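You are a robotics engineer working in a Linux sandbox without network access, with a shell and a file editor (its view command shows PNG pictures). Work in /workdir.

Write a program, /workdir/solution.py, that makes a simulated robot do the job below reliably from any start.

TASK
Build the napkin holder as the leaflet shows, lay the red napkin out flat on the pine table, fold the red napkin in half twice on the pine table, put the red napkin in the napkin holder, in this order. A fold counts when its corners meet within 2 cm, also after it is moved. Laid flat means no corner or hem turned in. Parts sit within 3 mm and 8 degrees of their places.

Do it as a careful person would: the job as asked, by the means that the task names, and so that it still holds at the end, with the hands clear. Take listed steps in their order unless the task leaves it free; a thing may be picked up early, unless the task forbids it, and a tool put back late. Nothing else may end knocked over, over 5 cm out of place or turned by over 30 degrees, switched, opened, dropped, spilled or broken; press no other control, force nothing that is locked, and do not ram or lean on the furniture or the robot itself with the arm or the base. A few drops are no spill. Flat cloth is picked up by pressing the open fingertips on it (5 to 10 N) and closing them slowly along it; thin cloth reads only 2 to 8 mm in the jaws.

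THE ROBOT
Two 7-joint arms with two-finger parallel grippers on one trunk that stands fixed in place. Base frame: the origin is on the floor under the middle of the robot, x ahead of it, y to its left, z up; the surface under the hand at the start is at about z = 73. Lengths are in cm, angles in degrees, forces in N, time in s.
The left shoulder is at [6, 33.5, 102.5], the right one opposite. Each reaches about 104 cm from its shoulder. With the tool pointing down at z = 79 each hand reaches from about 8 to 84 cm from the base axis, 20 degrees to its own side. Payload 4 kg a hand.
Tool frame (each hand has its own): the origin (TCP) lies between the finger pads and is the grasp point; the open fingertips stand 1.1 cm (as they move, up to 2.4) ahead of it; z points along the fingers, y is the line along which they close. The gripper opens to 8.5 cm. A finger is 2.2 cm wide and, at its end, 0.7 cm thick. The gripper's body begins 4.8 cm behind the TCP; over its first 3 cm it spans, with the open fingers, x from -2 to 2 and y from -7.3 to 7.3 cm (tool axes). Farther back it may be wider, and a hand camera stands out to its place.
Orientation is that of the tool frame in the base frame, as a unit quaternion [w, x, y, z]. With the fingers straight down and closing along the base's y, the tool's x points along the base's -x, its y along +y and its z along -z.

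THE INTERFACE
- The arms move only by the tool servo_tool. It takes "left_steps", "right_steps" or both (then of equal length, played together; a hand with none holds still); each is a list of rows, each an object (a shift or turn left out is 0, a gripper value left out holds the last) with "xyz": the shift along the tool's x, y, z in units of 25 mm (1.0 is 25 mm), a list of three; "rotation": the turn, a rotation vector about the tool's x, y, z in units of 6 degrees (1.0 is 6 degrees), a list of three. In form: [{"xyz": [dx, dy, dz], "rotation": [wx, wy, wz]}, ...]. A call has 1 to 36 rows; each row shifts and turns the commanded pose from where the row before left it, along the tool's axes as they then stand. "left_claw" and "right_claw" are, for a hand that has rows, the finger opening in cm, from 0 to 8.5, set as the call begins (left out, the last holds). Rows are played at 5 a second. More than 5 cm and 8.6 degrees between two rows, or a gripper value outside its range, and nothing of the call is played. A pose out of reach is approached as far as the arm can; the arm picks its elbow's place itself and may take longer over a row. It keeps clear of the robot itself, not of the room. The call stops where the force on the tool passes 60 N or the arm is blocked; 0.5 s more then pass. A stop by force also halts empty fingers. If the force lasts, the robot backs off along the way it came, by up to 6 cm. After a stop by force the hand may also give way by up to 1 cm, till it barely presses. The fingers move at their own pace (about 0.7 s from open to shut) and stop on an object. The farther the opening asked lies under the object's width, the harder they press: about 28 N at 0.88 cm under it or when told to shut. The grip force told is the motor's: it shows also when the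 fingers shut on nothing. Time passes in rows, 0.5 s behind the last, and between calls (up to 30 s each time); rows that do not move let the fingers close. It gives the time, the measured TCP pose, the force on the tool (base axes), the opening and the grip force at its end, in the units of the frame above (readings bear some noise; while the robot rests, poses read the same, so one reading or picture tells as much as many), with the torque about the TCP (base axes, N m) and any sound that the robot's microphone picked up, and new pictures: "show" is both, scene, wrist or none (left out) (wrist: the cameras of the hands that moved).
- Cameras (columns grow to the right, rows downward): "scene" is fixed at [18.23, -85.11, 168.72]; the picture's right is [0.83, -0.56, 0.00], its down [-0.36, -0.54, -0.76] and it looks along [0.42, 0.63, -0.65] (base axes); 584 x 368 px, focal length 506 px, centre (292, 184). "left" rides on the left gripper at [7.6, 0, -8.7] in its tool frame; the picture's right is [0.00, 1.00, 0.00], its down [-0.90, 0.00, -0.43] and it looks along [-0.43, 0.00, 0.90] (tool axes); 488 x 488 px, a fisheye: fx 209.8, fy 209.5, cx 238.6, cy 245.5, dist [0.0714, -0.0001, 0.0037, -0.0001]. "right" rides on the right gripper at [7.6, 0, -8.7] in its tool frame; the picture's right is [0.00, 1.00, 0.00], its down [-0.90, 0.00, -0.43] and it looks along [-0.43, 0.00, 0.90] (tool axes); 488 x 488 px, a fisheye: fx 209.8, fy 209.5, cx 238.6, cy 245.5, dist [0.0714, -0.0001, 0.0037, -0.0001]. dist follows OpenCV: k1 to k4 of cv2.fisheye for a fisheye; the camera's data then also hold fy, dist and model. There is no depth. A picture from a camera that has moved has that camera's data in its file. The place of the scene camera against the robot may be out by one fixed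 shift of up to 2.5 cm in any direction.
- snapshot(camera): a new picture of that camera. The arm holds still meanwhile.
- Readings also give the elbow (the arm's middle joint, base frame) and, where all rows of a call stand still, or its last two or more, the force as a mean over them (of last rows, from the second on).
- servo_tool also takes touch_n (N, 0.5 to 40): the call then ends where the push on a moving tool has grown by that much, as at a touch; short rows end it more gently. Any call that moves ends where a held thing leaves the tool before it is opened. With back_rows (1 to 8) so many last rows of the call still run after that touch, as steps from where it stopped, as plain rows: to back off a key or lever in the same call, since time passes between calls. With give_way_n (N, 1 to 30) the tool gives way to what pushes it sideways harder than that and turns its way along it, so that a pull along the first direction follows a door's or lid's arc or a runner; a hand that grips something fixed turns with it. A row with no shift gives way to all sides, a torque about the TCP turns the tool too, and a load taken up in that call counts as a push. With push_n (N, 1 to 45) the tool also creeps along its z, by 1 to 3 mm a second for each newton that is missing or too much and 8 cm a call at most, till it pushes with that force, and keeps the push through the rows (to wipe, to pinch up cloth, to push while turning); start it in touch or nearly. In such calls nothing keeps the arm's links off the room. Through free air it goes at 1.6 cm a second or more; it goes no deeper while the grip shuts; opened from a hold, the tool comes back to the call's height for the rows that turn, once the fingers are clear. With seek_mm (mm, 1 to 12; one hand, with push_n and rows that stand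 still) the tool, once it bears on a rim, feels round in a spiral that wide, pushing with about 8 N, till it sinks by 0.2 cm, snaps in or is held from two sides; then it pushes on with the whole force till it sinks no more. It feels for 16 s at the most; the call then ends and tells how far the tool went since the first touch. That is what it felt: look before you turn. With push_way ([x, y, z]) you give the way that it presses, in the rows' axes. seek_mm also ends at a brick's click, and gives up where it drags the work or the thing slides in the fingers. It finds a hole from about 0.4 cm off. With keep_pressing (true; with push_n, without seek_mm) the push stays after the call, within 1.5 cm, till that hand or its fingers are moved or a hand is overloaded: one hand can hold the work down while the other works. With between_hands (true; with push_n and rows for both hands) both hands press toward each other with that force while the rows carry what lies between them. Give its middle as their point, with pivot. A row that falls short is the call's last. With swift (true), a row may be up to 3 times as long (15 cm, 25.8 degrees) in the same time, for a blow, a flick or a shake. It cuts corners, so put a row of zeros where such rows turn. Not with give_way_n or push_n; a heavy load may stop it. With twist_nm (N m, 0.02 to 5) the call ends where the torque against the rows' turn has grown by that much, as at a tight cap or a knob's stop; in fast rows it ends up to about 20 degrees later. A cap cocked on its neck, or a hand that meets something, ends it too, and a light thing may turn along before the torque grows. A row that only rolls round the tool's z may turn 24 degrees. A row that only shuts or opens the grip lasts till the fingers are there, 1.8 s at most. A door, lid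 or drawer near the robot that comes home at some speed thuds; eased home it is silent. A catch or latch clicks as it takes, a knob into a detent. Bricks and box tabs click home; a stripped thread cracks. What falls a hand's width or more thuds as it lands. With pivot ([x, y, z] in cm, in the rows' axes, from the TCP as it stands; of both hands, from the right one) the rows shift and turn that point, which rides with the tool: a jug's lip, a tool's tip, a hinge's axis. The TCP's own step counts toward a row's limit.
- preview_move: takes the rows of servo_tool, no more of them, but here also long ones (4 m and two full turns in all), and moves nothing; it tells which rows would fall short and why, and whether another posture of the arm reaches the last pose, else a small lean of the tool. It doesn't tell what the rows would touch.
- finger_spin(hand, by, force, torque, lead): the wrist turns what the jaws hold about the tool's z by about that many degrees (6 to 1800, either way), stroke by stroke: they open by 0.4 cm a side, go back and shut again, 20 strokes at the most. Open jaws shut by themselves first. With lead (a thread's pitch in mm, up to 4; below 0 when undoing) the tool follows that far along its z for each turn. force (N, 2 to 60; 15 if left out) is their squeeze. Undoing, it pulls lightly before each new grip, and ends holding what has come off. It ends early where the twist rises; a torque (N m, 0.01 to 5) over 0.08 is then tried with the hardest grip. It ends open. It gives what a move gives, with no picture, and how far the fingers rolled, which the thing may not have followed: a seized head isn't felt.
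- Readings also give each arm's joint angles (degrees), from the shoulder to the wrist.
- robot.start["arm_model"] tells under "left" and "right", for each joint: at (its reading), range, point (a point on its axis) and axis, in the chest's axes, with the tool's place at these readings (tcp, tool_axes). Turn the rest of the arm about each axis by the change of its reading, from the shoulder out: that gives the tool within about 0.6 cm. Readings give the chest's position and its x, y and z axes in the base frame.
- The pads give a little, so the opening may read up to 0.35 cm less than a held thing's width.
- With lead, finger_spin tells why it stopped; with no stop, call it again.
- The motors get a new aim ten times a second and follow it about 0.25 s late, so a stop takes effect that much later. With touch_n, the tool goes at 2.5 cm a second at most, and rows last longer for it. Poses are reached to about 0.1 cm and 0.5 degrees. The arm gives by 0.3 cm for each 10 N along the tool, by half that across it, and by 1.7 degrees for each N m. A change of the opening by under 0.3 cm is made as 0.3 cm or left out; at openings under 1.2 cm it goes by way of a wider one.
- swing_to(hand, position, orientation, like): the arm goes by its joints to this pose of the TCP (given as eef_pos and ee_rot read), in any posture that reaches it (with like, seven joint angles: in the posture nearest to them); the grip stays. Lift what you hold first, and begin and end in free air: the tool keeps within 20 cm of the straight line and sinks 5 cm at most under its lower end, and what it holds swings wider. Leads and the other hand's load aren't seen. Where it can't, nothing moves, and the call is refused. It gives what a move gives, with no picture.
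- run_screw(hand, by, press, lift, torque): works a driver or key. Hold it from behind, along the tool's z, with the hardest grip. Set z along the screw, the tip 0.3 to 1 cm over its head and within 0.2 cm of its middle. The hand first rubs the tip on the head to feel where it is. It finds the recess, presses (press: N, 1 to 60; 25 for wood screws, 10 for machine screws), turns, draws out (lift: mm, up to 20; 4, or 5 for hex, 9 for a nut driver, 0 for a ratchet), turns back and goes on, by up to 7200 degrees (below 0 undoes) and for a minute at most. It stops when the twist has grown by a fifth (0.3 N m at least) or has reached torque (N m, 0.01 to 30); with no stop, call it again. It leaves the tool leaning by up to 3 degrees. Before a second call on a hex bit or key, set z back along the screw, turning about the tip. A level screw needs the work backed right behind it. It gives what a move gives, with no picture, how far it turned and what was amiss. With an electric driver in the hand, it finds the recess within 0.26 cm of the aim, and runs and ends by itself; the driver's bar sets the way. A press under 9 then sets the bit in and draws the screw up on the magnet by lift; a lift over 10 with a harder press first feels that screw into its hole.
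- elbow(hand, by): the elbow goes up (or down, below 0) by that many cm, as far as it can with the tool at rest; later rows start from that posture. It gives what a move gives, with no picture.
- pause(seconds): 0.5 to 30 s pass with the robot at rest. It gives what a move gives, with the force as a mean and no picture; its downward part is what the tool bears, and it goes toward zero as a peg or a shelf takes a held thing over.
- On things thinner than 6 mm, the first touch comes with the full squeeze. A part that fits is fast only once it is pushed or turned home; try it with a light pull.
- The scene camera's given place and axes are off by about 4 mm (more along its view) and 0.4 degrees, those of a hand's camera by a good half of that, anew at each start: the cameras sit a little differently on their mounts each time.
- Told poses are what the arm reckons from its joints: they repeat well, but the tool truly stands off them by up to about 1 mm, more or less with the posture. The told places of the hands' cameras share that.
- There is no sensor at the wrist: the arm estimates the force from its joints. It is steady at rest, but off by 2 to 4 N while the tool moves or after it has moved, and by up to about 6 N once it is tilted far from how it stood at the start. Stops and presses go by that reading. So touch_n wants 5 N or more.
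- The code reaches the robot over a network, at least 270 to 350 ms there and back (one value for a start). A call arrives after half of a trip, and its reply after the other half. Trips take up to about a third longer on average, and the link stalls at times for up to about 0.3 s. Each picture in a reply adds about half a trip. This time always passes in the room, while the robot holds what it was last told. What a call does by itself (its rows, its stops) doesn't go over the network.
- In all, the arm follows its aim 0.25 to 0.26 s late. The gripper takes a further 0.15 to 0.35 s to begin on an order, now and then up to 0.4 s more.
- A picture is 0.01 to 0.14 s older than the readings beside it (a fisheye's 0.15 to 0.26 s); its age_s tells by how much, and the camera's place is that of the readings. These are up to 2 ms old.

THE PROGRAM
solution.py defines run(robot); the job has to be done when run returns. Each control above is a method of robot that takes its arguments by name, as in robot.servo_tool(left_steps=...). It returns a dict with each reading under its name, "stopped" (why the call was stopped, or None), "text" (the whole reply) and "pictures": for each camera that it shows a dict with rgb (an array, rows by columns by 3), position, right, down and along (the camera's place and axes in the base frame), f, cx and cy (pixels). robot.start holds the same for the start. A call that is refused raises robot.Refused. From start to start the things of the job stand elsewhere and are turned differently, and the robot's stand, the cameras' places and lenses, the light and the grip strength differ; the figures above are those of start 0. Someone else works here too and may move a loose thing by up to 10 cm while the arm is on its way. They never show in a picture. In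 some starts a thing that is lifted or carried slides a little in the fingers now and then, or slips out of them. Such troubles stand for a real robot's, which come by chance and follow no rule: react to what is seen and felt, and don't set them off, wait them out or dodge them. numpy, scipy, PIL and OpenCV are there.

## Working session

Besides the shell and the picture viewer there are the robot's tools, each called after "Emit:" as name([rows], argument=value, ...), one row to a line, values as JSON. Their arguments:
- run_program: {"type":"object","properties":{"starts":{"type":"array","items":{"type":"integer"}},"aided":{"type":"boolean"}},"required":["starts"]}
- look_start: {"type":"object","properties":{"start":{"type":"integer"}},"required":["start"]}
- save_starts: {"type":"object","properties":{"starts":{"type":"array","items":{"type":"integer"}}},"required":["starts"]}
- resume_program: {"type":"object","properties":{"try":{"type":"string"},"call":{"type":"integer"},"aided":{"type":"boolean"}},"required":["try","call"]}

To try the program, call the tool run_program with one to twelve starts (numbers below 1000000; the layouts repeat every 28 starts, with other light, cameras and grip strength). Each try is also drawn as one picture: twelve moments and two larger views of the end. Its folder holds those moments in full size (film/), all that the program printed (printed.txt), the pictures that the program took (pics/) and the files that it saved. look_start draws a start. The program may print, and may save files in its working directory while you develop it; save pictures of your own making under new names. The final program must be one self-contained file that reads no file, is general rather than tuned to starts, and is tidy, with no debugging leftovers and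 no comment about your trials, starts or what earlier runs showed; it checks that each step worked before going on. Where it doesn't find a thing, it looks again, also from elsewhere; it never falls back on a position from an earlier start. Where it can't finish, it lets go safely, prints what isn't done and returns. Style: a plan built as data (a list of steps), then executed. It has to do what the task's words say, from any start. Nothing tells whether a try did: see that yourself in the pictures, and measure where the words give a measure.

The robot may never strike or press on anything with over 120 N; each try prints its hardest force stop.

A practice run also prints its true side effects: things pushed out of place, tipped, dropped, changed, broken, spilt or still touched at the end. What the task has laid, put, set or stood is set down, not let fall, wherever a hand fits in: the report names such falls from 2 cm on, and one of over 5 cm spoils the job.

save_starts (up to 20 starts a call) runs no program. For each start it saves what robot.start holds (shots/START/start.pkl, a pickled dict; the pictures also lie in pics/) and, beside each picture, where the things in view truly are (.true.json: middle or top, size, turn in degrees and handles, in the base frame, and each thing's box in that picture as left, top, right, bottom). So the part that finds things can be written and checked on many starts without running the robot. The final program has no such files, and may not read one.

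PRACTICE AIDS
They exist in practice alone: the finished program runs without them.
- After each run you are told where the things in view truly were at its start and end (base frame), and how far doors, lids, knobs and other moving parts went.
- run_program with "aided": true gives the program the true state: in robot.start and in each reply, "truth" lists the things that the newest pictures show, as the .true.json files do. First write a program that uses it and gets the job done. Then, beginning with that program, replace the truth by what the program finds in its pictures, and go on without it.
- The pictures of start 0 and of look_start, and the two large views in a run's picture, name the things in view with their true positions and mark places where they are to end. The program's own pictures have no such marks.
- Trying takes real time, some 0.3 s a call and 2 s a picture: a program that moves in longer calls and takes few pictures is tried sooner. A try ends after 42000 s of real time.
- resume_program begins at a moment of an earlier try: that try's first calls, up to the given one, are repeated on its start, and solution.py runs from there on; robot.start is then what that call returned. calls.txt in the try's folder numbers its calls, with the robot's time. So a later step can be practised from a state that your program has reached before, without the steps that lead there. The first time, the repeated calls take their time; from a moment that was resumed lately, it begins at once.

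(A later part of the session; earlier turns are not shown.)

Emit:
run_program(starts=[0,5,6,8,10,12,17,20,23,25,22,9], aided=true)

```text
start 0: the program ran to its end; ended at 305 s after 118 calls; force stops 0; side effects: none; picture: runs/042_start0/film.png
truly, at the start (base frame, cm): napkin holder middle [71.3, -5.6, 75.0], turned -99.0 degrees; long picket fence middle [77.6, -35.0, 76.3], turned 72.0 degrees; long picket fence middle [74.9, -29.2, 76.3], turned -99.0 degrees; long picket fence middle [69.8, -28.4, 76.3], turned -99.0 degrees; turned green tree middle [62.5, -31.9, 77.4], turned 30.0 degrees; turned green tree middle [66.7, -40.5, 76.2], turned 153.0 degrees; turned green tree middle [52.2, -18.6, 76.2], turned 127.0 degrees; turned green tree middle [56.4, -25.2, 77.4], turned 179.0 degrees; red napkin middle [89.1, 25.2, 74.4], its own corners [[91.4, 28.7, 73.1], [98.2, 23.6, 74.1], [93.4, 14.5, 73.3], [77.2, 32.9, 73.2]], 34% lying open; pine table top [64.9, -26.4, 73.0], turned -100.0 degrees; napkin holder top [71.3, -5.6, 75.8], turned -99.0 degrees; brown project board middle [70.0, -13.8, 73.6], turned -99.0 degrees
truly, at the end (base frame, cm): napkin holder middle [71.3, -5.6, 75.0], turned -99.0 degrees; long picket fence middle [77.6, -35.0, 76.3], turned 72.0 degrees; long picket fence middle [74.9, -29.2, 76.3], turned -99.0 degrees; long picket fence middle [69.8, -28.4, 76.3], turned -99.0 degrees; turned green tree middle [62.5, -31.9, 77.4], turned 30.0 degrees; turned green tree middle [66.7, -40.5, 76.2], turned 153.0 degrees; turned green tree middle [52.2, -18.6, 76.2], turned 127.0 degrees; turned green tree middle [56.4, -25.2, 77.4], turned 179.0 degrees; red napkin middle [53.8, 35.2, 73.3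], its own corners [[58.8, 26.0, 73.3], [60.9, 27.3, 73.2], [60.6, 27.1, 73.1], [58.8, 26.5, 73.4]], 26% lying open; pine table top [64.9, -26.4, 73.0], turned -100.0 degrees; napkin holder top [71.3, -5.6, 75.8], turned -99.0 degrees; brown project board middle [70.0, -13.8, 73.6], turned -99.0 degrees

start 5: the program ran to its end; ended at 306 s after 120 calls; force stops 0; side effects: none; picture: runs/042_start5/film.png
truly, at the start (base frame, cm): napkin holder middle [62.9, -7.4, 75.0], turned -91.0 degrees; long picket fence middle [70.8, -43.3, 73.6], turned -159.0 degrees; long picket fence middle [57.2, -39.8, 76.0], turned 121.0 degrees; long picket fence middle [64.6, -30.3, 76.3], turned -91.0 degrees; turned green tree middle [74.4, -28.5, 77.4], turned 94.0 degrees; turned green tree middle [56.7, -26.8, 77.4], turned -174.0 degrees; turned green tree middle [45.0, -20.8, 76.2], turned -70.0 degrees; turned green tree middle [40.8, -32.4, 74.3], turned 117.0 degrees; red napkin middle [70.7, 29.2, 74.7], its own corners [[73.6, 33.2, 73.0], [77.6, 27.4, 75.1], [71.3, 16.2, 73.1], [62.1, 37.6, 73.8]], 32% lying open; pine table top [59.4, -28.7, 73.0], turned -91.0 degrees; napkin holder top [62.9, -7.4, 75.8], turned -91.0 degrees; brown project board middle [62.8, -15.7, 73.6], turned -91.0 degrees
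truly, at the end (base frame, cm): napkin holder middle [62.9, -7.4, 75.0], turned -91.0 degrees; long picket fence middle [70.8, -43.3, 73.6], turned -159.0 degrees; long picket fence middle [57.2, -39.8, 76.0], turned 121.0 degrees; long picket fence middle [64.6, -30.3, 76.3], turned -91.0 degrees; turned green tree middle [74.4, -28.5, 77.4], turned 94.0 degrees; turned green tree middle [56.7, -26.8, 77.4], turned -174.0 degrees; turned green tree middle [45.0, -20.8, 76.2], turned -70.0 degrees; turned green tree middle [40.8, -32.4, 74.3], turned 117.0 degrees; red napkin middle [38.5, 29.6, 73.3], its own corners [[45.6, 21.8, 73.5], [46.1, 21.8, 73.2], [45.8, 21.5, 73.1], [45.4, 22.5, 73.6]], 25% lying open; pine table top [59.4, -28.7, 73.0], turned -91.0 degrees; napkin holder top [62.9, -7.4, 75.8], turned -91.0 degrees; brown project board middle [62.8, -15.7, 73.6], turned -91.0 degrees

start 6: the program ran to its end; ended at 577 s after 212 calls; force stops 0; side effects: none; picture: runs/042_start6/film.png
truly, at the start (base frame, cm): napkin holder middle [68.2, -8.9, 75.0], turned -92.0 degrees; long picket fence middle [79.2, -29.3, 76.3], turned -56.0 degrees; long picket fence middle [65.0, -44.3, 75.7], turned -97.0 degrees; long picket fence middle [69.6, -31.8, 76.3], turned -92.0 degrees; turned green tree middle [60.5, -30.4, 77.4], turned -48.0 degrees; turned green tree middle [75.8, -37.3, 77.4], turned -90.0 degrees; turned green tree middle [46.4, -35.3, 76.2], turned -122.0 degrees; turned green tree middle [47.7, -27.6, 76.2], turned -96.0 degrees; red napkin middle [81.7, 31.3, 74.7], its own corners [[85.7, 34.0, 73.3], [87.1, 25.3, 73.1], [81.1, 24.4, 73.1], [73.5, 44.4, 73.2]], 33% lying open; pine table top [64.5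, -30.1, 73.0], turned -92.0 degrees; napkin holder top [68.2, -8.9, 75.8], turned -92.0 degrees; brown project board middle [68.0, -17.2, 73.6], turned -92.0 degrees; green t-shirt middle [76.1, -67.4, 76.3], its own corners (two of the hem, then the upper outer ends) [[69.5, -67.8, 73.1], [74.4, -67.5, 73.1], [79.2, -77.5, 73.1], [70.9, -59.9, 73.1]], the middle of its top edge [83.9, -68.9, 73.2], 19% lying open
truly, at the end (base frame, cm): napkin holder middle [68.2, -8.9, 75.0], turned -92.0 degrees; long picket fence middle [79.2, -29.3, 76.3], turned -56.0 degrees; long picket fence middle [65.0, -44.3, 75.7], turned -97.0 degrees; long picket fence middle [69.6, -31.8, 76.3], turned -92.0 degrees; turned green tree middle [60.5, -30.4, 77.4], turned -48.0 degrees; turned green tree middle [75.8, -37.3, 77.4], turned -90.0 degrees; turned green tree middle [46.4, -35.3, 76.2], turned -122.0 degrees; turned green tree middle [47.7, -27.6, 76.2], turned -96.0 degrees; red napkin middle [44.1, 29.6, 73.3], its own corners [[51.5, 22.1, 73.8], [51.1, 22.1, 73.9], [51.2, 22.0, 73.1], [50.9, 21.6, 73.3]], 26% lying open; pine table top [64.5, -30.1, 73.0], turned -92.0 degrees; napkin holder top [68.2, -8.9, 75.8], turned -92.0 degrees; brown project board middle [68.0, -17.2, 73.6], turned -92.0 degrees

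start 8: the program ran to its end; ended at 317 s after 124 calls; force stops 0; side effects: none; picture: runs/042_start8/film.png
truly, at the start (base frame, cm): napkin holder middle [66.1, -6.8, 75.0], turned -89.0 degrees; long picket fence middle [76.5, -41.9, 73.6], turned 163.0 degrees; long picket fence middle [63.2, -43.1, 75.1], turned -17.0 degrees; long picket fence middle [66.4, -27.4, 76.3], turned -113.0 degrees; turned green tree middle [74.7, -31.6, 77.4], turned 13.0 degrees; turned green tree middle [60.3, -33.5, 77.4], turned 37.0 degrees; turned green tree middle [45.5, -32.0, 76.2], turned 172.0 degrees; turned green tree middle [54.9, -24.3, 77.4], turned -127.0 degrees; red napkin middle [71.9, 26.6, 74.7], its own corners [[75.7, 28.3, 73.0], [77.5, 20.5, 73.1], [70.6, 19.1, 73.0], [63.1, 38.8, 73.1]], 35% lying open; pine table top [63.5, -28.2, 73.0], turned -89.0 degrees; napkin holder top [66.1, -6.8, 75.8], turned -89.0 degrees; brown project board middle [66.3, -15.1, 73.6], turned -89.0 degrees
truly, at the end (base frame, cm): napkin holder middle [66.1, -6.8, 75.0], turned -89.0 degrees; long picket fence middle [76.5, -41.9, 73.6], turned 163.0 degrees; long picket fence middle [63.2, -43.1, 75.1], turned -17.0 degrees; long picket fence middle [66.4, -27.4, 76.3], turned -113.0 degrees; turned green tree middle [74.7, -31.6, 77.4], turned 13.0 degrees; turned green tree middle [60.3, -33.5, 77.4], turned 37.0 degrees; turned green tree middle [45.5, -32.0, 76.2], turned 172.0 degrees; turned green tree middle [54.9, -24.3, 77.4], turned -127.0 degrees; red napkin middle [40.0, 22.4, 73.7], its own corners [[47.7, 23.9, 74.8], [48.8, 15.2, 73.1], [48.2, 14.7, 73.1], [47.1, 24.0, 74.9]], 23% lying open; pine table top [63.5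, -28.2, 73.0], turned -89.0 degrees; napkin holder top [66.1, -6.8, 75.8], turned -89.0 degrees; brown project board middle [66.3, -15.1, 73.6], turned -89.0 degrees

start 10: the program ran to its end; ended at 314 s after 120 calls; force stops 0; side effects: none; picture: runs/042_start10/film.png
truly, at the start (base frame, cm): napkin holder middle [70.2, -6.6, 75.0], turned -97.0 degrees; long picket fence middle [79.7, -30.8, 76.3], turned -97.0 degrees; long picket fence middle [74.6, -30.1, 76.3], turned -97.0 degrees; long picket fence middle [62.2, -34.8, 76.3], turned 70.0 degrees; turned green tree middle [70.4, -31.0, 77.4], turned 180.0 degrees; turned green tree middle [66.4, -41.1, 76.2], turned -111.0 degrees; turned green tree middle [51.1, -16.2, 76.2], turned -163.0 degrees; turned green tree middle [46.0, -30.4, 74.3], turned -47.0 degrees; red napkin middle [78.8, 30.2, 74.7], its own corners [[81.5, 31.1, 73.1], [85.4, 23.4, 73.1], [77.6, 22.0, 73.1], [74.0, 44.0, 73.2]], 32% lying open; pine table top [64.5, -27.3, 73.0], turned -97.0 degrees; napkin holder top [70.2, -6.6, 75.8], turned -97.0 degrees; brown project board middle [69.2, -14.8, 73.6], turned -97.0 degrees
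truly, at the end (base frame, cm): napkin holder middle [70.2, -6.6, 75.0], turned -97.0 degrees; long picket fence middle [79.7, -30.8, 76.3], turned -97.0 degrees; long picket fence middle [74.6, -30.1, 76.3], turned -97.0 degrees; long picket fence middle [62.2, -34.8, 76.3], turned 70.0 degrees; turned green tree middle [70.4, -31.0, 77.4], turned 180.0 degrees; turned green tree middle [66.4, -41.1, 76.2], turned -111.0 degrees; turned green tree middle [51.1, -16.2, 76.2], turned -163.0 degrees; turned green tree middle [46.0, -30.4, 74.3], turned -47.0 degrees; red napkin middle [50.2, 34.0, 73.3], its own corners [[56.2, 25.4, 73.3], [57.2, 25.8, 73.2], [57.2, 25.6, 73.1], [55.8, 26.1, 73.4]], 26% lying open; pine table top [64.5, -27.3, 73.0], turned -97.0 degrees; napkin holder top [70.2, -6.6, 75.8], turned -97.0 degrees; brown project board middle [69.2, -14.8, 73.6], turned -97.0 degrees

start 12: the program ran to its end; ended at 309 s after 120 calls; force stops 0; side effects: none; picture: runs/042_start12/film.png
truly, at the start (base frame, cm): napkin holder middle [69.9, -11.6, 75.0], turned -101.0 degrees; long picket fence middle [77.0, -44.2, 76.3], turned 93.0 degrees; long picket fence middle [69.5, -33.8, 76.3], turned 117.0 degrees; long picket fence middle [65.2, -45.9, 75.8], turned -71.0 degrees; turned green tree middle [57.2, -45.8, 76.2], turned -74.0 degrees; turned green tree middle [59.0, -37.0, 77.4], turned 108.0 degrees; turned green tree middle [49.5, -21.6, 76.2], turned -150.0 degrees; turned green tree middle [44.6, -29.9, 76.2], turned 140.0 degrees; red napkin middle [86.1, 19.6, 74.5], its own corners [[90.6, 21.0, 73.1], [91.4, 12.1, 74.5], [79.2, 6.1, 73.4], [80.7, 33.7, 73.1]], 39% lying open; pine table top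 [62.8, -31.9, 73.0], turned -101.0 degrees; napkin holder top [69.9, -11.6, 75.8], turned -101.0 degrees
truly, at the end (base frame, cm): napkin holder middle [69.9, -11.6, 75.0], turned -101.0 degrees; long picket fence middle [77.0, -44.2, 76.3], turned 93.0 degrees; long picket fence middle [69.5, -33.8, 76.3], turned 117.0 degrees; long picket fence middle [65.2, -45.9, 75.8], turned -71.0 degrees; turned green tree middle [57.2, -45.8, 76.2], turned -74.0 degrees; turned green tree middle [59.0, -37.0, 77.4], turned 108.0 degrees; turned green tree middle [49.5, -21.6, 76.2], turned -150.0 degrees; turned green tree middle [44.6, -29.9, 76.2], turned 140.0 degrees; red napkin middle [52.1, 30.4, 73.3], its own corners [[57.6, 21.3, 73.1], [58.1, 21.9, 73.1], [57.9, 21.7, 73.1], [57.3, 21.4, 73.5]], 25% lying open; pine table top [62.8, -31.9, 73.0], turned -101.0 degrees; napkin holder top [69.9, -11.6, 75.8], turned -101.0 degrees; brown project board middle [68.3, -19.8, 73.6], turned -101.0 degrees

start 17: the program ran to its end; ended at 320 s after 122 calls; force stops 0; side effects: none; picture: runs/042_start17/film.png
truly, at the start (base frame, cm): napkin holder middle [67.5, -6.1, 75.0], turned -92.0 degrees; long picket fence middle [79.4, -29.3, 76.3], turned -92.0 degrees; long picket fence middle [67.7, -24.1, 76.3], turned 172.0 degrees; long picket fence middle [69.4, -34.9, 76.3], turned -98.0 degrees; turned green tree middle [60.9, -44.2, 74.3], turned -175.0 degrees; turned green tree middle [78.1, -39.2, 76.2], turned 6.0 degrees; turned green tree middle [53.3, -32.8, 77.4], turned 175.0 degrees; turned green tree middle [47.5, -30.4, 76.2], turned -69.0 degrees; red napkin middle [69.3, 27.7, 74.6], its own corners [[74.2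, 29.0, 73.1], [73.0, 20.4, 73.1], [67.6, 16.4, 73.1], [62.0, 41.0, 73.1]], 35% lying open; pine table top [63.8, -27.3, 73.0], turned -92.0 degrees; napkin holder top [67.5, -6.1, 75.8], turned -92.0 degrees; brown project board middle [67.3, -14.4, 73.6], turned -92.0 degrees
truly, at the end (base frame, cm): napkin holder middle [67.5, -6.1, 75.0], turned -92.0 degrees; long picket fence middle [79.4, -29.3, 76.3], turned -92.0 degrees; long picket fence middle [67.7, -24.1, 76.3], turned 172.0 degrees; long picket fence middle [69.4, -34.9, 76.3], turned -98.0 degrees; turned green tree middle [60.9, -44.2, 74.3], turned -175.0 degrees; turned green tree middle [78.1, -39.2, 76.2], turned 6.0 degrees; turned green tree middle [53.3, -32.8, 77.4], turned 175.0 degrees; turned green tree middle [47.5, -30.4, 76.2], turned -69.0 degrees; red napkin middle [42.7, 21.6, 73.5], its own corners [[49.3, 30.8, 73.1], [50.5, 12.0, 73.3], [50.8, 12.3, 73.2], [48.6, 32.5, 73.1]], 31% lying open; pine table top [63.8, -27.3, 73.0], turned -92.0 degrees; napkin holder top [67.5, -6.1, 75.8], turned -92.0 degrees; brown project board middle [67.3, -14.4, 73.6], turned -92.0 degrees

start 20: the program ran to its end; ended at 315 s after 122 calls; force stops 0; side effects: none; picture: runs/042_start20/film.png
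truly, at the start (base frame, cm): napkin holder middle [70.7, -9.8, 75.0], turned -85.0 degrees; long picket fence middle [86.6, -38.8, 76.3], turned 105.0 degrees; long picket fence middle [67.6, -37.8, 76.3], turned -160.0 degrees; long picket fence middle [76.3, -38.6, 76.3], turned 77.0 degrees; turned green tree middle [71.8, -29.2, 77.4], turned 150.0 degrees; turned green tree middle [70.3, -46.4, 76.2], turned 39.0 degrees; turned green tree middle [58.2, -28.2, 77.4], turned -66.0 degrees; turned green tree middle [55.6, -37.8, 76.2], turned 157.0 degrees; red napkin middle [76.3, 32.7, 74.6], its own corners [[79.4, 35.7, 73.1], [82.3, 28.3, 73.9], [74.1, 24.1, 73.1], [70.4, 44.3, 73.1]], 32% lying open; pine table top [69.5, -31.3, 73.0], turned -85.0 degrees; napkin holder top [70.7, -9.8, 75.8], turned -85.0 degrees
truly, at the end (base frame, cm): napkin holder middle [70.7, -9.8, 75.0], turned -85.0 degrees; long picket fence middle [86.6, -38.8, 76.3], turned 105.0 degrees; long picket fence middle [67.6, -37.8, 76.3], turned -160.0 degrees; long picket fence middle [76.3, -38.6, 76.3], turned 77.0 degrees; turned green tree middle [71.8, -29.2, 77.4], turned 150.0 degrees; turned green tree middle [70.3, -46.4, 76.2], turned 39.0 degrees; turned green tree middle [58.2, -28.2, 77.4], turned -66.0 degrees; turned green tree middle [55.6, -37.8, 76.2], turned 157.0 degrees; red napkin middle [42.7, 15.0, 73.5], its own corners [[50.5, 22.7, 73.8], [50.3, 4.4, 73.1], [50.0, 3.9, 73.1], [50.4, 22.9, 73.1]], 32% lying open; pine table top [69.5, -31.3, 73.0], turned -85.0 degrees; napkin holder top [70.7, -9.8, 75.8], turned -85.0 degrees; brown project board middle [71.5, -18.1, 73.6], turned -85.0 degrees

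start 23: the program ran to its end; ended at 321 s after 124 calls; force stops 0; side effects: none; picture: runs/042_start23/film.png
truly, at the start (base frame, cm): napkin holder middle [65.8, -10.0, 75.0], turned -91.0 degrees; long picket fence middle [78.0, -32.9, 76.3], turned -91.0 degrees; long picket fence middle [59.6, -39.5, 76.3], turned 88.0 degrees; long picket fence middle [64.8, -29.0, 76.3], turned -45.0 degrees; turned green tree middle [71.7, -48.1, 74.3], turned 176.0 degrees; turned green tree middle [65.8, -36.5, 77.4], turned 177.0 degrees; turned green tree middle [49.2, -21.0, 76.2], turned -165.0 degrees; turned green tree middle [44.3, -27.8, 76.2], turned -78.0 degrees; red napkin middle [77.7, 34.3, 74.4], its own corners [[80.5, 36.0, 73.1], [84.8, 29.6, 73.1], [78.6, 23.9, 73.1], [69.4, 45.2, 73.1]], 34% lying open; pine table top [62.6, -28.8, 73.0], turned -91.0 degrees; napkin holder top [65.8, -10.0, 75.8], turned -91.0 degrees; brown project board middle [65.7, -18.3, 73.6], turned -91.0 degrees
truly, at the end (base frame, cm): napkin holder middle [65.8, -10.0, 75.0], turned -91.0 degrees; long picket fence middle [78.0, -32.9, 76.3], turned -91.0 degrees; long picket fence middle [59.6, -39.5, 76.3], turned 88.0 degrees; long picket fence middle [64.8, -29.0, 76.3], turned -45.0 degrees; turned green tree middle [71.7, -48.1, 74.3], turned 176.0 degrees; turned green tree middle [65.8, -36.5, 77.4], turned 177.0 degrees; turned green tree middle [49.2, -21.0, 76.2], turned -165.0 degrees; turned green tree middle [44.3, -27.8, 76.2], turned -78.0 degrees; red napkin middle [41.7, 30.2, 73.3], its own corners [[48.4, 22.0, 73.1], [49.8, 23.3, 73.2], [49.7, 23.0, 73.1], [48.0, 22.4, 73.3]], 27% lying open; pine table top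 [62.6, -28.8, 73.0], turned -91.0 degrees; napkin holder top [65.8, -10.0, 75.8], turned -91.0 degrees; brown project board middle [65.7, -18.3, 73.6], turned -91.0 degrees

start 25: the program ran to its end; ended at 307 s after 122 calls; force stops 0; side effects: none; picture: runs/042_start25/film.png
truly, at the start (base frame, cm): napkin holder middle [63.3, -0.6, 75.0], turned -87.0 degrees; long picket fence middle [73.6, -23.9, 76.3], turned 28.0 degrees; long picket fence middle [60.3, -22.9, 76.3], turned 100.0 degrees; long picket fence middle [66.5, -23.2, 76.3], turned -87.0 degrees; turned green tree middle [70.1, -38.4, 74.3], turned -170.0 degrees; turned green tree middle [61.2, -36.3, 76.2], turned 165.0 degrees; turned green tree middle [54.5, -19.2, 77.4], turned -30.0 degrees; turned green tree middle [45.9, -25.3, 76.2], turned 12.0 degrees; red napkin middle [67.9, 32.5, 74.5], its own corners [[70.3, 36.4, 73.1], [75.3, 29.3, 73.4], [72.6, 20.1, 73.1], [56.8, 39.3, 73.1]], 34% lying open; pine table top [61.2, -22.0, 73.0], turned -87.0 degrees; napkin holder top [63.3, -0.6, 75.8], turned -87.0 degrees; brown project board middle [63.7, -8.8, 73.6], turned -87.0 degrees
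truly, at the end (base frame, cm): napkin holder middle [63.3, -0.6, 75.0], turned -87.0 degrees; long picket fence middle [73.6, -23.9, 76.3], turned 28.0 degrees; long picket fence middle [60.3, -22.9, 76.3], turned 100.0 degrees; long picket fence middle [66.5, -23.2, 76.3], turned -87.0 degrees; turned green tree middle [70.1, -38.4, 74.3], turned -170.0 degrees; turned green tree middle [61.2, -36.3, 76.2], turned 165.0 degrees; turned green tree middle [54.5, -19.2, 77.4], turned -30.0 degrees; turned green tree middle [45.9, -25.3, 76.2], turned 12.0 degrees; red napkin middle [36.4, 35.1, 73.4], its own corners [[43.6, 27.6, 73.1], [44.9, 28.7, 73.2], [44.3, 28.3, 73.1], [43.3, 28.0, 73.6]], 26% lying open; pine table top [61.2, -22.0, 73.0], turned -87.0 degrees; napkin holder top [63.3, -0.6, 75.8], turned -87.0 degrees; brown project board middle [63.7, -8.8, 73.6], turned -87.0 degrees

start 22: the program ran to its end; ended at 301 s after 120 calls; force stops 0; side effects: none; picture: runs/042_start22/film.png
truly, at the start (base frame, cm): napkin holder middle [72.1, -11.5, 75.0], turned -94.0 degrees; long picket fence middle [66.9, -38.8, 76.3], turned 118.0 degrees; long picket fence middle [78.9, -30.6, 76.3], turned -1.0 degrees; long picket fence middle [76.9, -46.9, 73.6], turned 162.0 degrees; turned green tree middle [73.8, -35.1, 77.4], turned -111.0 degrees; turned green tree middle [66.1, -46.8, 76.2], turned 56.0 degrees; turned green tree middle [54.0, -23.2, 76.2], turned 72.0 degrees; turned green tree middle [50.8, -31.0, 76.2], turned -42.0 degrees; red napkin middle [88.5, 22.4, 74.4], its own corners [[91.2, 25.4, 73.0], [95.7, 18.2, 73.4], [91.0, 9.9, 73.3], [78.3, 32.1, 73.2]], 34% lying open; pine table top [67.3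, -32.5, 73.0], turned -94.0 degrees; napkin holder top [72.1, -11.5, 75.8], turned -94.0 degrees; brown project board middle [71.4, -19.8, 73.6], turned -94.0 degrees
truly, at the end (base frame, cm): napkin holder middle [72.1, -11.5, 75.0], turned -94.0 degrees; long picket fence middle [66.9, -38.8, 76.3], turned 118.0 degrees; long picket fence middle [78.9, -30.6, 76.3], turned -1.0 degrees; long picket fence middle [76.9, -46.9, 73.6], turned 162.0 degrees; turned green tree middle [73.8, -35.1, 77.4], turned -111.0 degrees; turned green tree middle [66.1, -46.8, 76.2], turned 56.0 degrees; turned green tree middle [54.0, -23.2, 76.2], turned 72.0 degrees; turned green tree middle [50.8, -31.0, 76.2], turned -42.0 degrees; red napkin middle [47.8, 16.9, 73.5], its own corners [[56.3, 19.9, 74.3], [52.6, 3.5, 73.2], [52.3, 3.3, 73.1], [55.8, 19.6, 75.0]], 33% lying open; pine table top [67.3, -32.5, 73.0], turned -94.0 degrees; napkin holder top [72.1, -11.5, 75.8], turned -94.0 degrees; brown project board middle [71.4, -19.8, 73.6], turned -94.0 degrees

start 9: the program ran to its end; ended at 310 s after 120 calls; force stops 0; side effects: none; picture: runs/042_start9/film.png
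truly, at the start (base frame, cm): napkin holder middle [62.5, -2.6, 75.0], turned -87.0 degrees; long picket fence middle [76.3, -24.7, 76.3], turned -87.0 degrees; long picket fence middle [71.1, -24.9, 76.3], turned -87.0 degrees; long picket fence middle [62.0, -31.5, 76.3], turned -165.0 degrees; turned green tree middle [77.2, -40.9, 74.3], turned -1.0 degrees; turned green tree middle [59.3, -22.6, 77.4], turned 110.0 degrees; turned green tree middle [42.6, -24.1, 76.2], turned -164.0 degrees; turned green tree middle [46.6, -14.9, 76.2], turned -57.0 degrees; red napkin middle [74.1, 35.9, 74.7], its own corners [[76.6, 38.3, 73.1], [82.1, 32.9, 73.6], [71.5, 30.0, 73.1], [66.7, 46.8, 73.1]], 30% lying open; pine table top [61.0, -23.5, 73.0], turned -89.0 degrees; napkin holder top [62.5, -2.6, 75.8], turned -87.0 degrees; brown project board middle [63.0, -10.9, 73.6], turned -87.0 degrees
truly, at the end (base frame, cm): napkin holder middle [62.5, -2.6, 75.0], turned -87.0 degrees; long picket fence middle [76.3, -24.7, 76.3], turned -87.0 degrees; long picket fence middle [71.1, -24.9, 76.3], turned -87.0 degrees; long picket fence middle [62.0, -31.5, 76.3], turned -165.0 degrees; turned green tree middle [77.2, -40.9, 74.3], turned -1.0 degrees; turned green tree middle [59.3, -22.6, 77.4], turned 110.0 degrees; turned green tree middle [42.6, -24.1, 76.2], turned -164.0 degrees; turned green tree middle [46.6, -14.9, 76.2], turned -57.0 degrees; red napkin middle [37.8, 35.1, 73.4], its own corners [[45.8, 27.7, 73.1], [43.3, 27.1, 73.2], [45.5, 28.1, 73.1], [45.3, 27.6, 73.4]], 26% lying open; pine table top [61.0, -23.5, 73.0], turned -89.0 degrees; napkin holder top [62.5, -2.6, 75.8], turned -87.0 degrees; brown project board middle [63.0, -10.9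, 73.6], turned -87.0 degrees
```

```bash
cd /workdir && cat src/a_base.py src/b_rig.py src/c_view.py
```

```text
"""Builds the napkin holder, lays the red napkin flat, folds it twice and puts it in the holder.

Lengths are in cm and angles in degrees; places are in the robot's base frame.
"""
import copy
import itertools
from dataclasses import dataclass, replace
from functools import cached_property, partial

import cv2
import numpy as np
from scipy import ndimage, optimize
from scipy.spatial.transform import Rotation

TABLE_Z = 73.0
HANDS = ("left", "right")
OTHER = {"left": "right", "right": "left"}
SHOULDER = {"left": np.array([6.0, 33.5, 102.5]), "right": np.array([6.0, -33.5, 102.5])}
UPPER_ARM, FOREARM, WRIST_TO_TCP = 42.1, 31.4, 31.0
WRIST_REACH = 72.3
WIDE = 8.5
UP = np.array([0.0, 0.0, 1.0])
DOWN = np.diag([-1.0, 1.0, -1.0])


class Trouble(Exception):
    """A step can't be finished."""


# ---------------------------------------------------------------- geometry

def unit(v):
    v = np.asarray(v, float)
    return v / max(np.linalg.norm(v), 1e-9)


def norm(v):
    return float(np.linalg.norm(v))


def heading(v):
    return float(np.degrees(np.arctan2(v[1], v[0])))


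def toward(angle):
    """The level unit vector with that heading."""
    return np.array([np.cos(np.radians(angle)), np.sin(np.radians(angle)), 0.0])


def wrap(angle, period=360.0):
    return (angle + period / 2) % period - period / 2


def at(xy, z):
    return np.array([xy[0], xy[1], z], float)


def turn(axis, angle):
    return Rotation.from_rotvec(unit(axis) * np.radians(angle)).as_matrix()


def rotation(vector):
    """The rotation matrix of a rotation vector in degrees."""
    return Rotation.from_rotvec(np.radians(vector)).as_matrix()


def rotation_vector(R):
    return np.degrees(Rotation.from_matrix(R).as_rotvec())


def attitude(yaw, lean=0.0, lean_heading=0.0):
    """Tool axes: fingers down, camera toward `yaw`, then the fingers swung out toward `lean_heading`."""
    return turn(toward(lean_heading - 90), lean) @ turn(UP, yaw + 180) @ DOWN


def split_attitude(R):
    """The yaw and the lean (a level rotation vector) that `attitude` would build R from."""
    axis = np.cross(-UP, R[:, 2])
    lean = unit(axis) * np.degrees(np.arctan2(norm(axis), -R[2, 2]))
    return heading((rotation(-lean) @ R)[:, 0]), lean


def wrist_of(p, R):
    return np.asarray(p) - WRIST_TO_TCP * R[:, 2]


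def stretch(hand, p, R):
    """How far the wrist is from the shoulder at this tool pose."""
    return norm(wrist_of(p, R) - SHOULDER[hand])


def bearing(hand, p):
    return heading(np.asarray(p)[:2] - SHOULDER[hand][:2])


def wrist_bend(hand, p, R):
    """The angle between the forearm and the fingers, with the elbow up."""
    reach = stretch(hand, p, R)
    out = (wrist_of(p, R) - SHOULDER[hand]) / reach
    along = min((reach ** 2 + FOREARM ** 2 - UPPER_ARM ** 2) / (2 * reach), FOREARM)
    forearm = along * out - np.sqrt(max(FOREARM ** 2 - along ** 2, 0)) * unit(UP - out[2] * out)
    return float(np.degrees(np.arccos(np.clip(unit(forearm) @ R[:, 2], -1, 1))))


def reachable(hand, p, R, reach=WRIST_REACH):
    roll = wrap(split_attitude(R)[0] - bearing(hand, wrist_of(p, R)))
    return 30 < stretch(hand, p, R) <= reach and abs(roll) < 150 and wrist_bend(hand, p, R) < 112


def drawn_in(hand, p, R):
    """The point itself or, if the arm is too short for it, the nearest one at its height toward the shoulder."""
    p = np.array(p, float)
    while stretch(hand, p, R) > WRIST_REACH + 0.5 and norm((wrist_of(p, R) - SHOULDER[hand])[:2]) > 1:
        p -= 0.2 * toward(bearing(hand, wrist_of(p, R)))
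    return p


def lean_to_reach(hand, p, yaw, lean_heading, least=0.0, reach=WRIST_REACH - 2):
    """The attitude with the least lean toward that heading with which the hand reaches p, or None."""
    for lean in np.arange(least, 66.0, 1.0):
        R = attitude(yaw, lean, lean_heading)
        if stretch(hand, p, R) <= reach:
            return R
    return None


def fingertip(opening):
    """How far ahead of the TCP the fingertips stand."""
    return float(np.sqrt(5.69 ** 2 - (opening / 2 - 0.54) ** 2) - 3.21)


def gripper_boxes(opening):
    """Fingertip, pad, link, knuckles, body and camera as boxes (low and high corner) on the tool's +y side."""
    inner, tip = opening / 2, fingertip(opening)
    return np.array([[(-1.1, inner, tip - 3.9), (1.1, inner + 0.8, tip)],
                     [(-1.1, inner, tip - 3.9), (1.1, inner + 1.3, tip - 2.0)],
                     [(-1.4, inner, tip - 7.0), (1.4, inner + 2.7, tip - 3.9)],
                     [(-2.0, -7.3, -7.8), (2.0, 7.3, -4.5)],
                     [(-4.5, -4.5, -32.0), (4.5, 4.5, -7.8)],
                     [(3.0, -3.0, -14.0), (10.0, 3.0, -7.0)]])


def gripper_gaps(points, boxes):
    """The distance of points (in the tool's axes) from the gripper; negative inside it."""
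    points = np.stack([points[..., 0], np.abs(points[..., 1]), points[..., 2]], -1)[..., None, :]
    return np.maximum(boxes[:, 0] - points, points - boxes[:, 1]).max(-1).min(-1)


# ---------------------------------------------------------------- the arms

PARK = {"left": (np.array([45.0, 45.0, 102.0]), attitude(10, 10, 10)),
        "right": (np.array([48.0, -35.0, 100.0]), attitude(0, 10, 0))}
ELBOW_UP = (0, 15, 0, 95, 0, 60)


class Rig:
    """Absolute moves and pictures on top of the robot's relative rows."""

    def __init__(self, robot):
        self.robot = robot
        self.reading = robot.start
        self.mounts = {hand: np.zeros(6) for hand in HANDS}
        self.cameras = {}
        for hand in HANDS:
            (p, R), (origin, axes) = self.pose(hand), told_pose(robot.start["pictures"][hand])
            self.cameras[hand] = (origin - p) @ R, R.T @ axes

    def call(self, control, **arguments):
        reply = getattr(self.robot, control)(**arguments)
        if "left_eef_pos" in reply:
            self.reading = reply
        return reply

    def pose(self, hand):
        w, x, y, z = self.reading[hand + "_ee_rot"]
        return np.array(self.reading[hand + "_eef_pos"], float), Rotation.from_quat([x, y, z, w]).as_matrix()

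    def place(self, hand):
        return self.pose(hand)[0]

    def opening(self, hand):
        return self.reading[hand + "_width"]

    def force(self, hand):
        return np.array(self.reading[hand + "_contact_force"], float)

    def joints(self, hand):
        return np.array(self.reading[hand + "_joint angles"], float)

    def _wound_yaw(self, hand):
        """The present yaw, with the whole turns that keep the last joint's stop out of any yaw change."""
        p, R = self.pose(hand)
        roll = self.joints(hand)[6] * (-1 if hand == "left" else 1)
        guess = bearing(hand, wrist_of(p, R)) + roll
        return guess + wrap(split_attitude(R)[0] - guess)

    def paths(self, ways, step, swivel):
        """Row-by-row poses through each hand's waypoints; the hands pass their waypoints together."""
        keys = {}
        for hand, way in ways.items():
            p, R = self.pose(hand)
            keys[hand] = [np.r_[p, self._wound_yaw(hand), split_attitude(R)[1]]]
            for p, goal in way:
                R = R if goal is None else goal
                yaw, lean = split_attitude(R)
                last, middle = keys[hand][-1][3], bearing(hand, wrist_of(p, R))
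                near = abs(wrap(yaw - last)) < 40
                keys[hand].append(np.r_[p, last + wrap(yaw - last) if near else middle + wrap(yaw - middle), lean])
        poses = {hand: [self.pose(hand)] for hand in ways}
        for k in range(len(next(iter(ways.values())))):
            legs = {hand: keys[hand][k + 1] - keys[hand][k] for hand in ways}
            count = int(max(max(norm(d[:3]) / step, (abs(d[3]) + norm(d[4:])) / swivel) for d in legs.values())) + 1
            for hand, i in itertools.product(ways, range(1, count + 1)):
                key = keys[hand][k] + legs[hand] * i / count
                poses[hand].append((key[:3], rotation(key[4:]) @ attitude(key[3])))
        return poses

    @staticmethod
    def rows(poses):
        return [{"xyz": (R0.T @ (p1 - p0) / 2.5).tolist(), "rotation": (rotation_vector(R0.T @ R1) / 6).tolist()}
                for (p0, R0), (p1, R1) in zip(poses, poses[1:])]

    def follow(self, ways, step=4.0, swivel=8.0, claws=None, **options):
        """Moves the hands through their waypoints (place, attitude or None); tells why it stopped, if it did."""
        poses = self.paths(ways, step, swivel)
        rows = {hand: self.rows(poses[hand]) for hand in ways}
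        claws = {hand + "_claw": float(width) for hand, width in (claws or {}).items()}
        for first in range(0, len(next(iter(rows.values()))), 36):
            steps = {hand + "_steps": part[first:first + 36] for hand, part in rows.items()}
            stopped = self.call("servo_tool", **steps, **claws, **options)["stopped"]
            if stopped:
                return stopped
        if not any(self.off(hand, poses[hand][-1]) for hand in ways) or "push_n" in options:
            return None
        return "fell short"

    def off(self, hand, pose):
        p, R = self.pose(hand)
        return norm(p - pose[0]) > 1.0 or norm(rotation_vector(R.T @ pose[1])) > 4

    def move(self, hand, p, R=None, claw=None, **options):
        return self.follow({hand: [(np.asarray(p, float), R)]}, claws=None if claw is None else {hand: claw}, **options)

    def shift(self, hand, by, **options):
        return self.move(hand, self.place(hand) + by, **options)

    def stay(self, hands, count=1, claw=None, **options):
        """Rows that stand still, for the fingers to move or the tool to press."""
        for hand in hands:
            options[hand + "_steps"] = [{"xyz": [0, 0, 0]}] * count
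            if claw is not None:
                options[hand + "_claw"] = float(claw)
        return self.call("servo_tool", **options)["stopped"]

    def over(self, hand, p, R, height):
        """Waypoints that go up, across with the TCP at `height` at least, and down to a pose."""
        here, now = self.pose(hand)
        way = [(drawn_in(hand, at(here, height), now), now)] if here[2] < height - 1 else []
        way += [(drawn_in(hand, at(p, height), R), R)] if p[2] < height - 1 else []
        return way + [(drawn_in(hand, p, R), R)]

    def travel(self, hand, p, R, height=88.0, claw=None):
        return self.follow({hand: self.over(hand, p, R, height)}, claws=None if claw is None else {hand: claw})

    def park(self, hand):
        if self.off(hand, PARK[hand]):
            self.travel(hand, *PARK[hand], height=95)

    def put_down_all(self):
        """Lowers whatever the hands hold till it bears on something, lets go and draws them back."""
        holding = [hand for hand in HANDS if self.reading[hand + "_grip_force"] > 2 and self.opening(hand) > 0.1]
        if holding:
            self.follow({hand: [(at(self.place(hand), TABLE_Z + 2.5), None)] for hand in holding}, step=0.5, touch_n=7)
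        for hand in holding:
            self.stay([hand], 4, claw=min(self.opening(hand) + 3, WIDE))
        for hand in HANDS:
            self.park(hand)

    def swing(self, hand, p, R, posture):
        """Takes the arm to a pose in free air, with its first six joints as near to these angles as they can be."""
        x, y, z, w = Rotation.from_matrix(R).as_quat()
        roll = wrap(split_attitude(R)[0] - bearing(hand, wrist_of(p, R))) * (-1 if hand == "left" else 1)
        for _ in range(3):
            try:
                self.call("swing_to", hand=hand, position=p.tolist(), orientation=[w, x, y, z], like=[*posture, roll])
                return
            except self.robot.Refused as e:
                dbg('swing refused', str(e)[:150])
                self.shift(hand, 6 * UP + 4 * unit(p - self.place(hand)))
        self.travel(hand, p, R)

    def unwind(self, hand, limit):
        """Gives the arm its elbow-up posture again, if one of its rolling joints has drifted beyond the limit."""
        joints = self.joints(hand)
        if min(joints[1], joints[5]) < -5 or np.abs(joints[[0, 2, 4]]).max() > limit:
            self.park(hand)
            self.swing(hand, *PARK[hand], ELBOW_UP)

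    def view(self, hand):
        """A picture from the hand's camera, taken at rest."""
        picture = self.call("snapshot", camera=hand)["pictures"][hand]
        origin, axes = told_pose(picture)
        R = axes @ self.cameras[hand][1].T
        return View(picture, (origin - R @ self.cameras[hand][0], R), self.opening(hand), self.mounts[hand])

    def look_down(self, hand, camera, yaw=None, lean=15.0, claw=None):
        """Takes a picture with the camera at this place, or as near to it as the arm goes."""
        self.unwind(hand, 90)
        out = bearing(hand, camera)
        R = attitude(out if yaw is None else yaw, lean, out)
        self.travel(hand, camera - R @ self.cameras[hand][0], R, claw=claw)
        return self.view(hand)


# ---------------------------------------------------------------- pictures

def disc(radius):
    return cv2.getStructuringElement(cv2.MORPH_ELLIPSE, (2 * radius + 1,) * 2)


def told_pose(picture):
    left, _, right = np.linalg.svd(np.column_stack([picture[key] for key in ("right", "down", "along")]))
    return np.asarray(picture["position"], float), left @ right


class View:
    """A hand camera's picture. `mount` corrects the camera's told place (cm) and axes (degrees)."""

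    def __init__(self, picture, tool, opening, mount):
        self.picture, self.tool, self.opening = picture, tool, opening
        self.rgb = np.asarray(picture["rgb"], np.float32)
        self.focal = np.array([picture["f"], picture["fy"]])
        self.centre = np.array([picture["cx"], picture["cy"]])
        self.distortion = np.asarray(picture["dist"], float)
        self.set_mount(mount)

    @cached_property
    def shade(self):
        return np.log(self.rgb.mean(-1) + 20)

    @cached_property
    def clear(self):
        """1 where the picture shows the room, 0 where it shows the gripper or the lens's dark rim."""
        p, R = self.tool
        pixels = np.stack(np.indices(self.rgb.shape[:2])[::-1], -1)[::2, ::2]
        origin, rays = (self.origin - p) @ R, self.rays(pixels) @ R
        clear = np.linalg.norm(pixels - self.centre, axis=-1) < 1.15 * self.focal[0]
        for x in (1.4, 0.0, -1.1):
            crossings = origin + rays * ((x - origin[0]) / np.minimum(rays[..., :1], -1e-3))
            clear &= gripper_gaps(crossings, gripper_boxes(self.opening)) > 0.3
        return cv2.resize(clear.astype(np.float32), self.rgb.shape[1::-1])

    @cached_property
    def logs(self):
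        return np.log(cv2.GaussianBlur(self.rgb, (0, 0), 0.7) + 8).transpose(2, 0, 1)

    @cached_property
    def redness(self):
        """About 1 on the red cloth, about 0 on wood and on white."""
        red, green, blue = np.log(self.rgb + 8).transpose(2, 0, 1)
        return cv2.GaussianBlur(red - 2 * green + blue, (0, 0), 0.6)

    @cached_property
    def any_green(self):
        red, green, blue = self.logs
        tint = green - 0.75 * red - 0.25 * blue - 0.1 * np.maximum(green - 4.4, -0.7)
        return np.clip((tint - 0.04) / 0.14, 0, 1) * (self.clear > 0.5)

    @cached_property
    def green(self):
        """How green each pixel is, leaving out patches too large to be trees."""
        count, labels, boxes, middles = cv2.connectedComponentsWithStats(np.uint8(self.any_green > 0.3))
        scale = np.linalg.norm(self.on_level(middles, TABLE_Z + 3) - self.origin, axis=1) / self.focal[0]
        cloth = (boxes[:, cv2.CC_STAT_AREA] * scale ** 2 > 45) & (np.arange(count) > 0)
        return self.any_green * (1 - cv2.dilate(np.uint8(cloth[labels]), disc(4)))

    @cached_property
    def true_red(self):
        """The red channel's logarithm, with overexposed wood made as red as the rest of the wood."""
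        red, green, blue = self.logs
        seen, yellow = self.clear > 0.5, np.clip((green - blue - 0.04) / 0.05, 0, 1)
        tops = (np.clip((c - max(np.percentile(c[seen], 99.5), 5.4) + 0.055) / 0.03, 0, 1) for c in (red, green))
        full_red, full_green = (cv2.dilate(np.float32(top), disc(1)) * yellow for top in tops)
        wood = seen & (full_red == 0) & (red > 4.6) & (red - blue > 0.2)
        green = green + full_green * np.maximum(blue + np.median(np.r_[(green - blue)[wood], 0.28]) - green, 0)
        return red + full_red * np.maximum(green + np.median(np.r_[(red - green)[wood], 0.2]) - red, 0)

    @cached_property
    def white(self):
        """How far each pixel stands out, in blue against red, from the wood and the board round it."""
        red, blue, seen = self.true_red, self.logs[2], self.clear > 0.5
        tint = np.float32(blue - red + 0.15 * np.minimum(red, np.percentile(red[seen], 40)))
        usable = (cv2.dilate(self.any_green, disc(1)) < 0.6) & seen
        smooth = cv2.GaussianBlur(tint, (0, 0), 1.5)
        crest = cv2.dilate(np.where(usable, smooth, np.float32(-9)), disc(7))
        ground = np.where(usable, cv2.erode(crest, disc(7)), np.float32(9))
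        ground = cv2.dilate(cv2.erode(ground, disc(30)), disc(30))
        return np.clip((tint - ground - 0.03) / np.clip(crest - ground - 0.05, 0.13, 0.18), 0, 1) * usable

    def set_mount(self, mount):
        self.mount = mount
        origin, axes = told_pose(self.picture)
        self.origin, self.axes = origin + axes @ mount[:3], axes @ rotation(mount[3:])

    def project(self, points):
        local = (np.asarray(points, float) - self.origin) @ self.axes
        radius = np.maximum(np.hypot(local[..., 0], local[..., 1]), 1e-9)
        angle = np.arctan2(radius, local[..., 2])
        bent = angle * np.polyval(np.r_[self.distortion[::-1], 1.0], angle * angle)
        return local[..., :2] * (bent / radius)[..., None] * self.focal + self.centre

    def rays(self, pixels):
        flat = (np.asarray(pixels, float) - self.centre) / self.focal
        bent = np.maximum(np.hypot(flat[..., 0], flat[..., 1]), 1e-9)
        angle = bent
        for _ in range(8):
            angle = bent / np.polyval(np.r_[self.distortion[::-1], 1.0], angle * angle)
        local = np.concatenate([flat * (np.sin(angle) / bent)[..., None], np.cos(angle)[..., None]], -1)
        return local @ self.axes.T

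    def on_level(self, pixels, z):
        rays = self.rays(pixels)
        return self.origin + rays * ((z - self.origin[2]) / np.minimum(rays[..., 2], -1e-3))[..., None]

    def sample(self, image, points):
        """The image's values where these points are seen."""
        pixels = self.project(points).astype(np.float32)
        flat = pixels.reshape(-1, 2)
        padded = np.resize(flat, (-(-len(flat) // 1024), 1024, 2))
        values = cv2.remap(image, padded, None, cv2.INTER_LINEAR)
        return values.reshape(-1, *image.shape[2:])[:len(flat)].reshape(pixels.shape[:-1] + image.shape[2:])


class Grid:
    """Square cells on a level plane; rows run along x, columns along y."""

    def __init__(self, middle, half_size, cell):
        self.cell = cell
        self.corner = np.asarray(middle, float)[:2] - half_size
        self.shape = (int(2 * half_size / cell) + 1,) * 2

    def points(self, z):
        xy = self.xy(np.stack(np.indices(self.shape), -1))
        return np.concatenate([xy, np.full(self.shape + (1,), z)], -1)

    def xy(self, cells):
        return self.corner + np.asarray(cells, float) * self.cell

    def cells(self, xy):
        return (np.asarray(xy, float)[..., :2] - self.corner) / self.cell
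```

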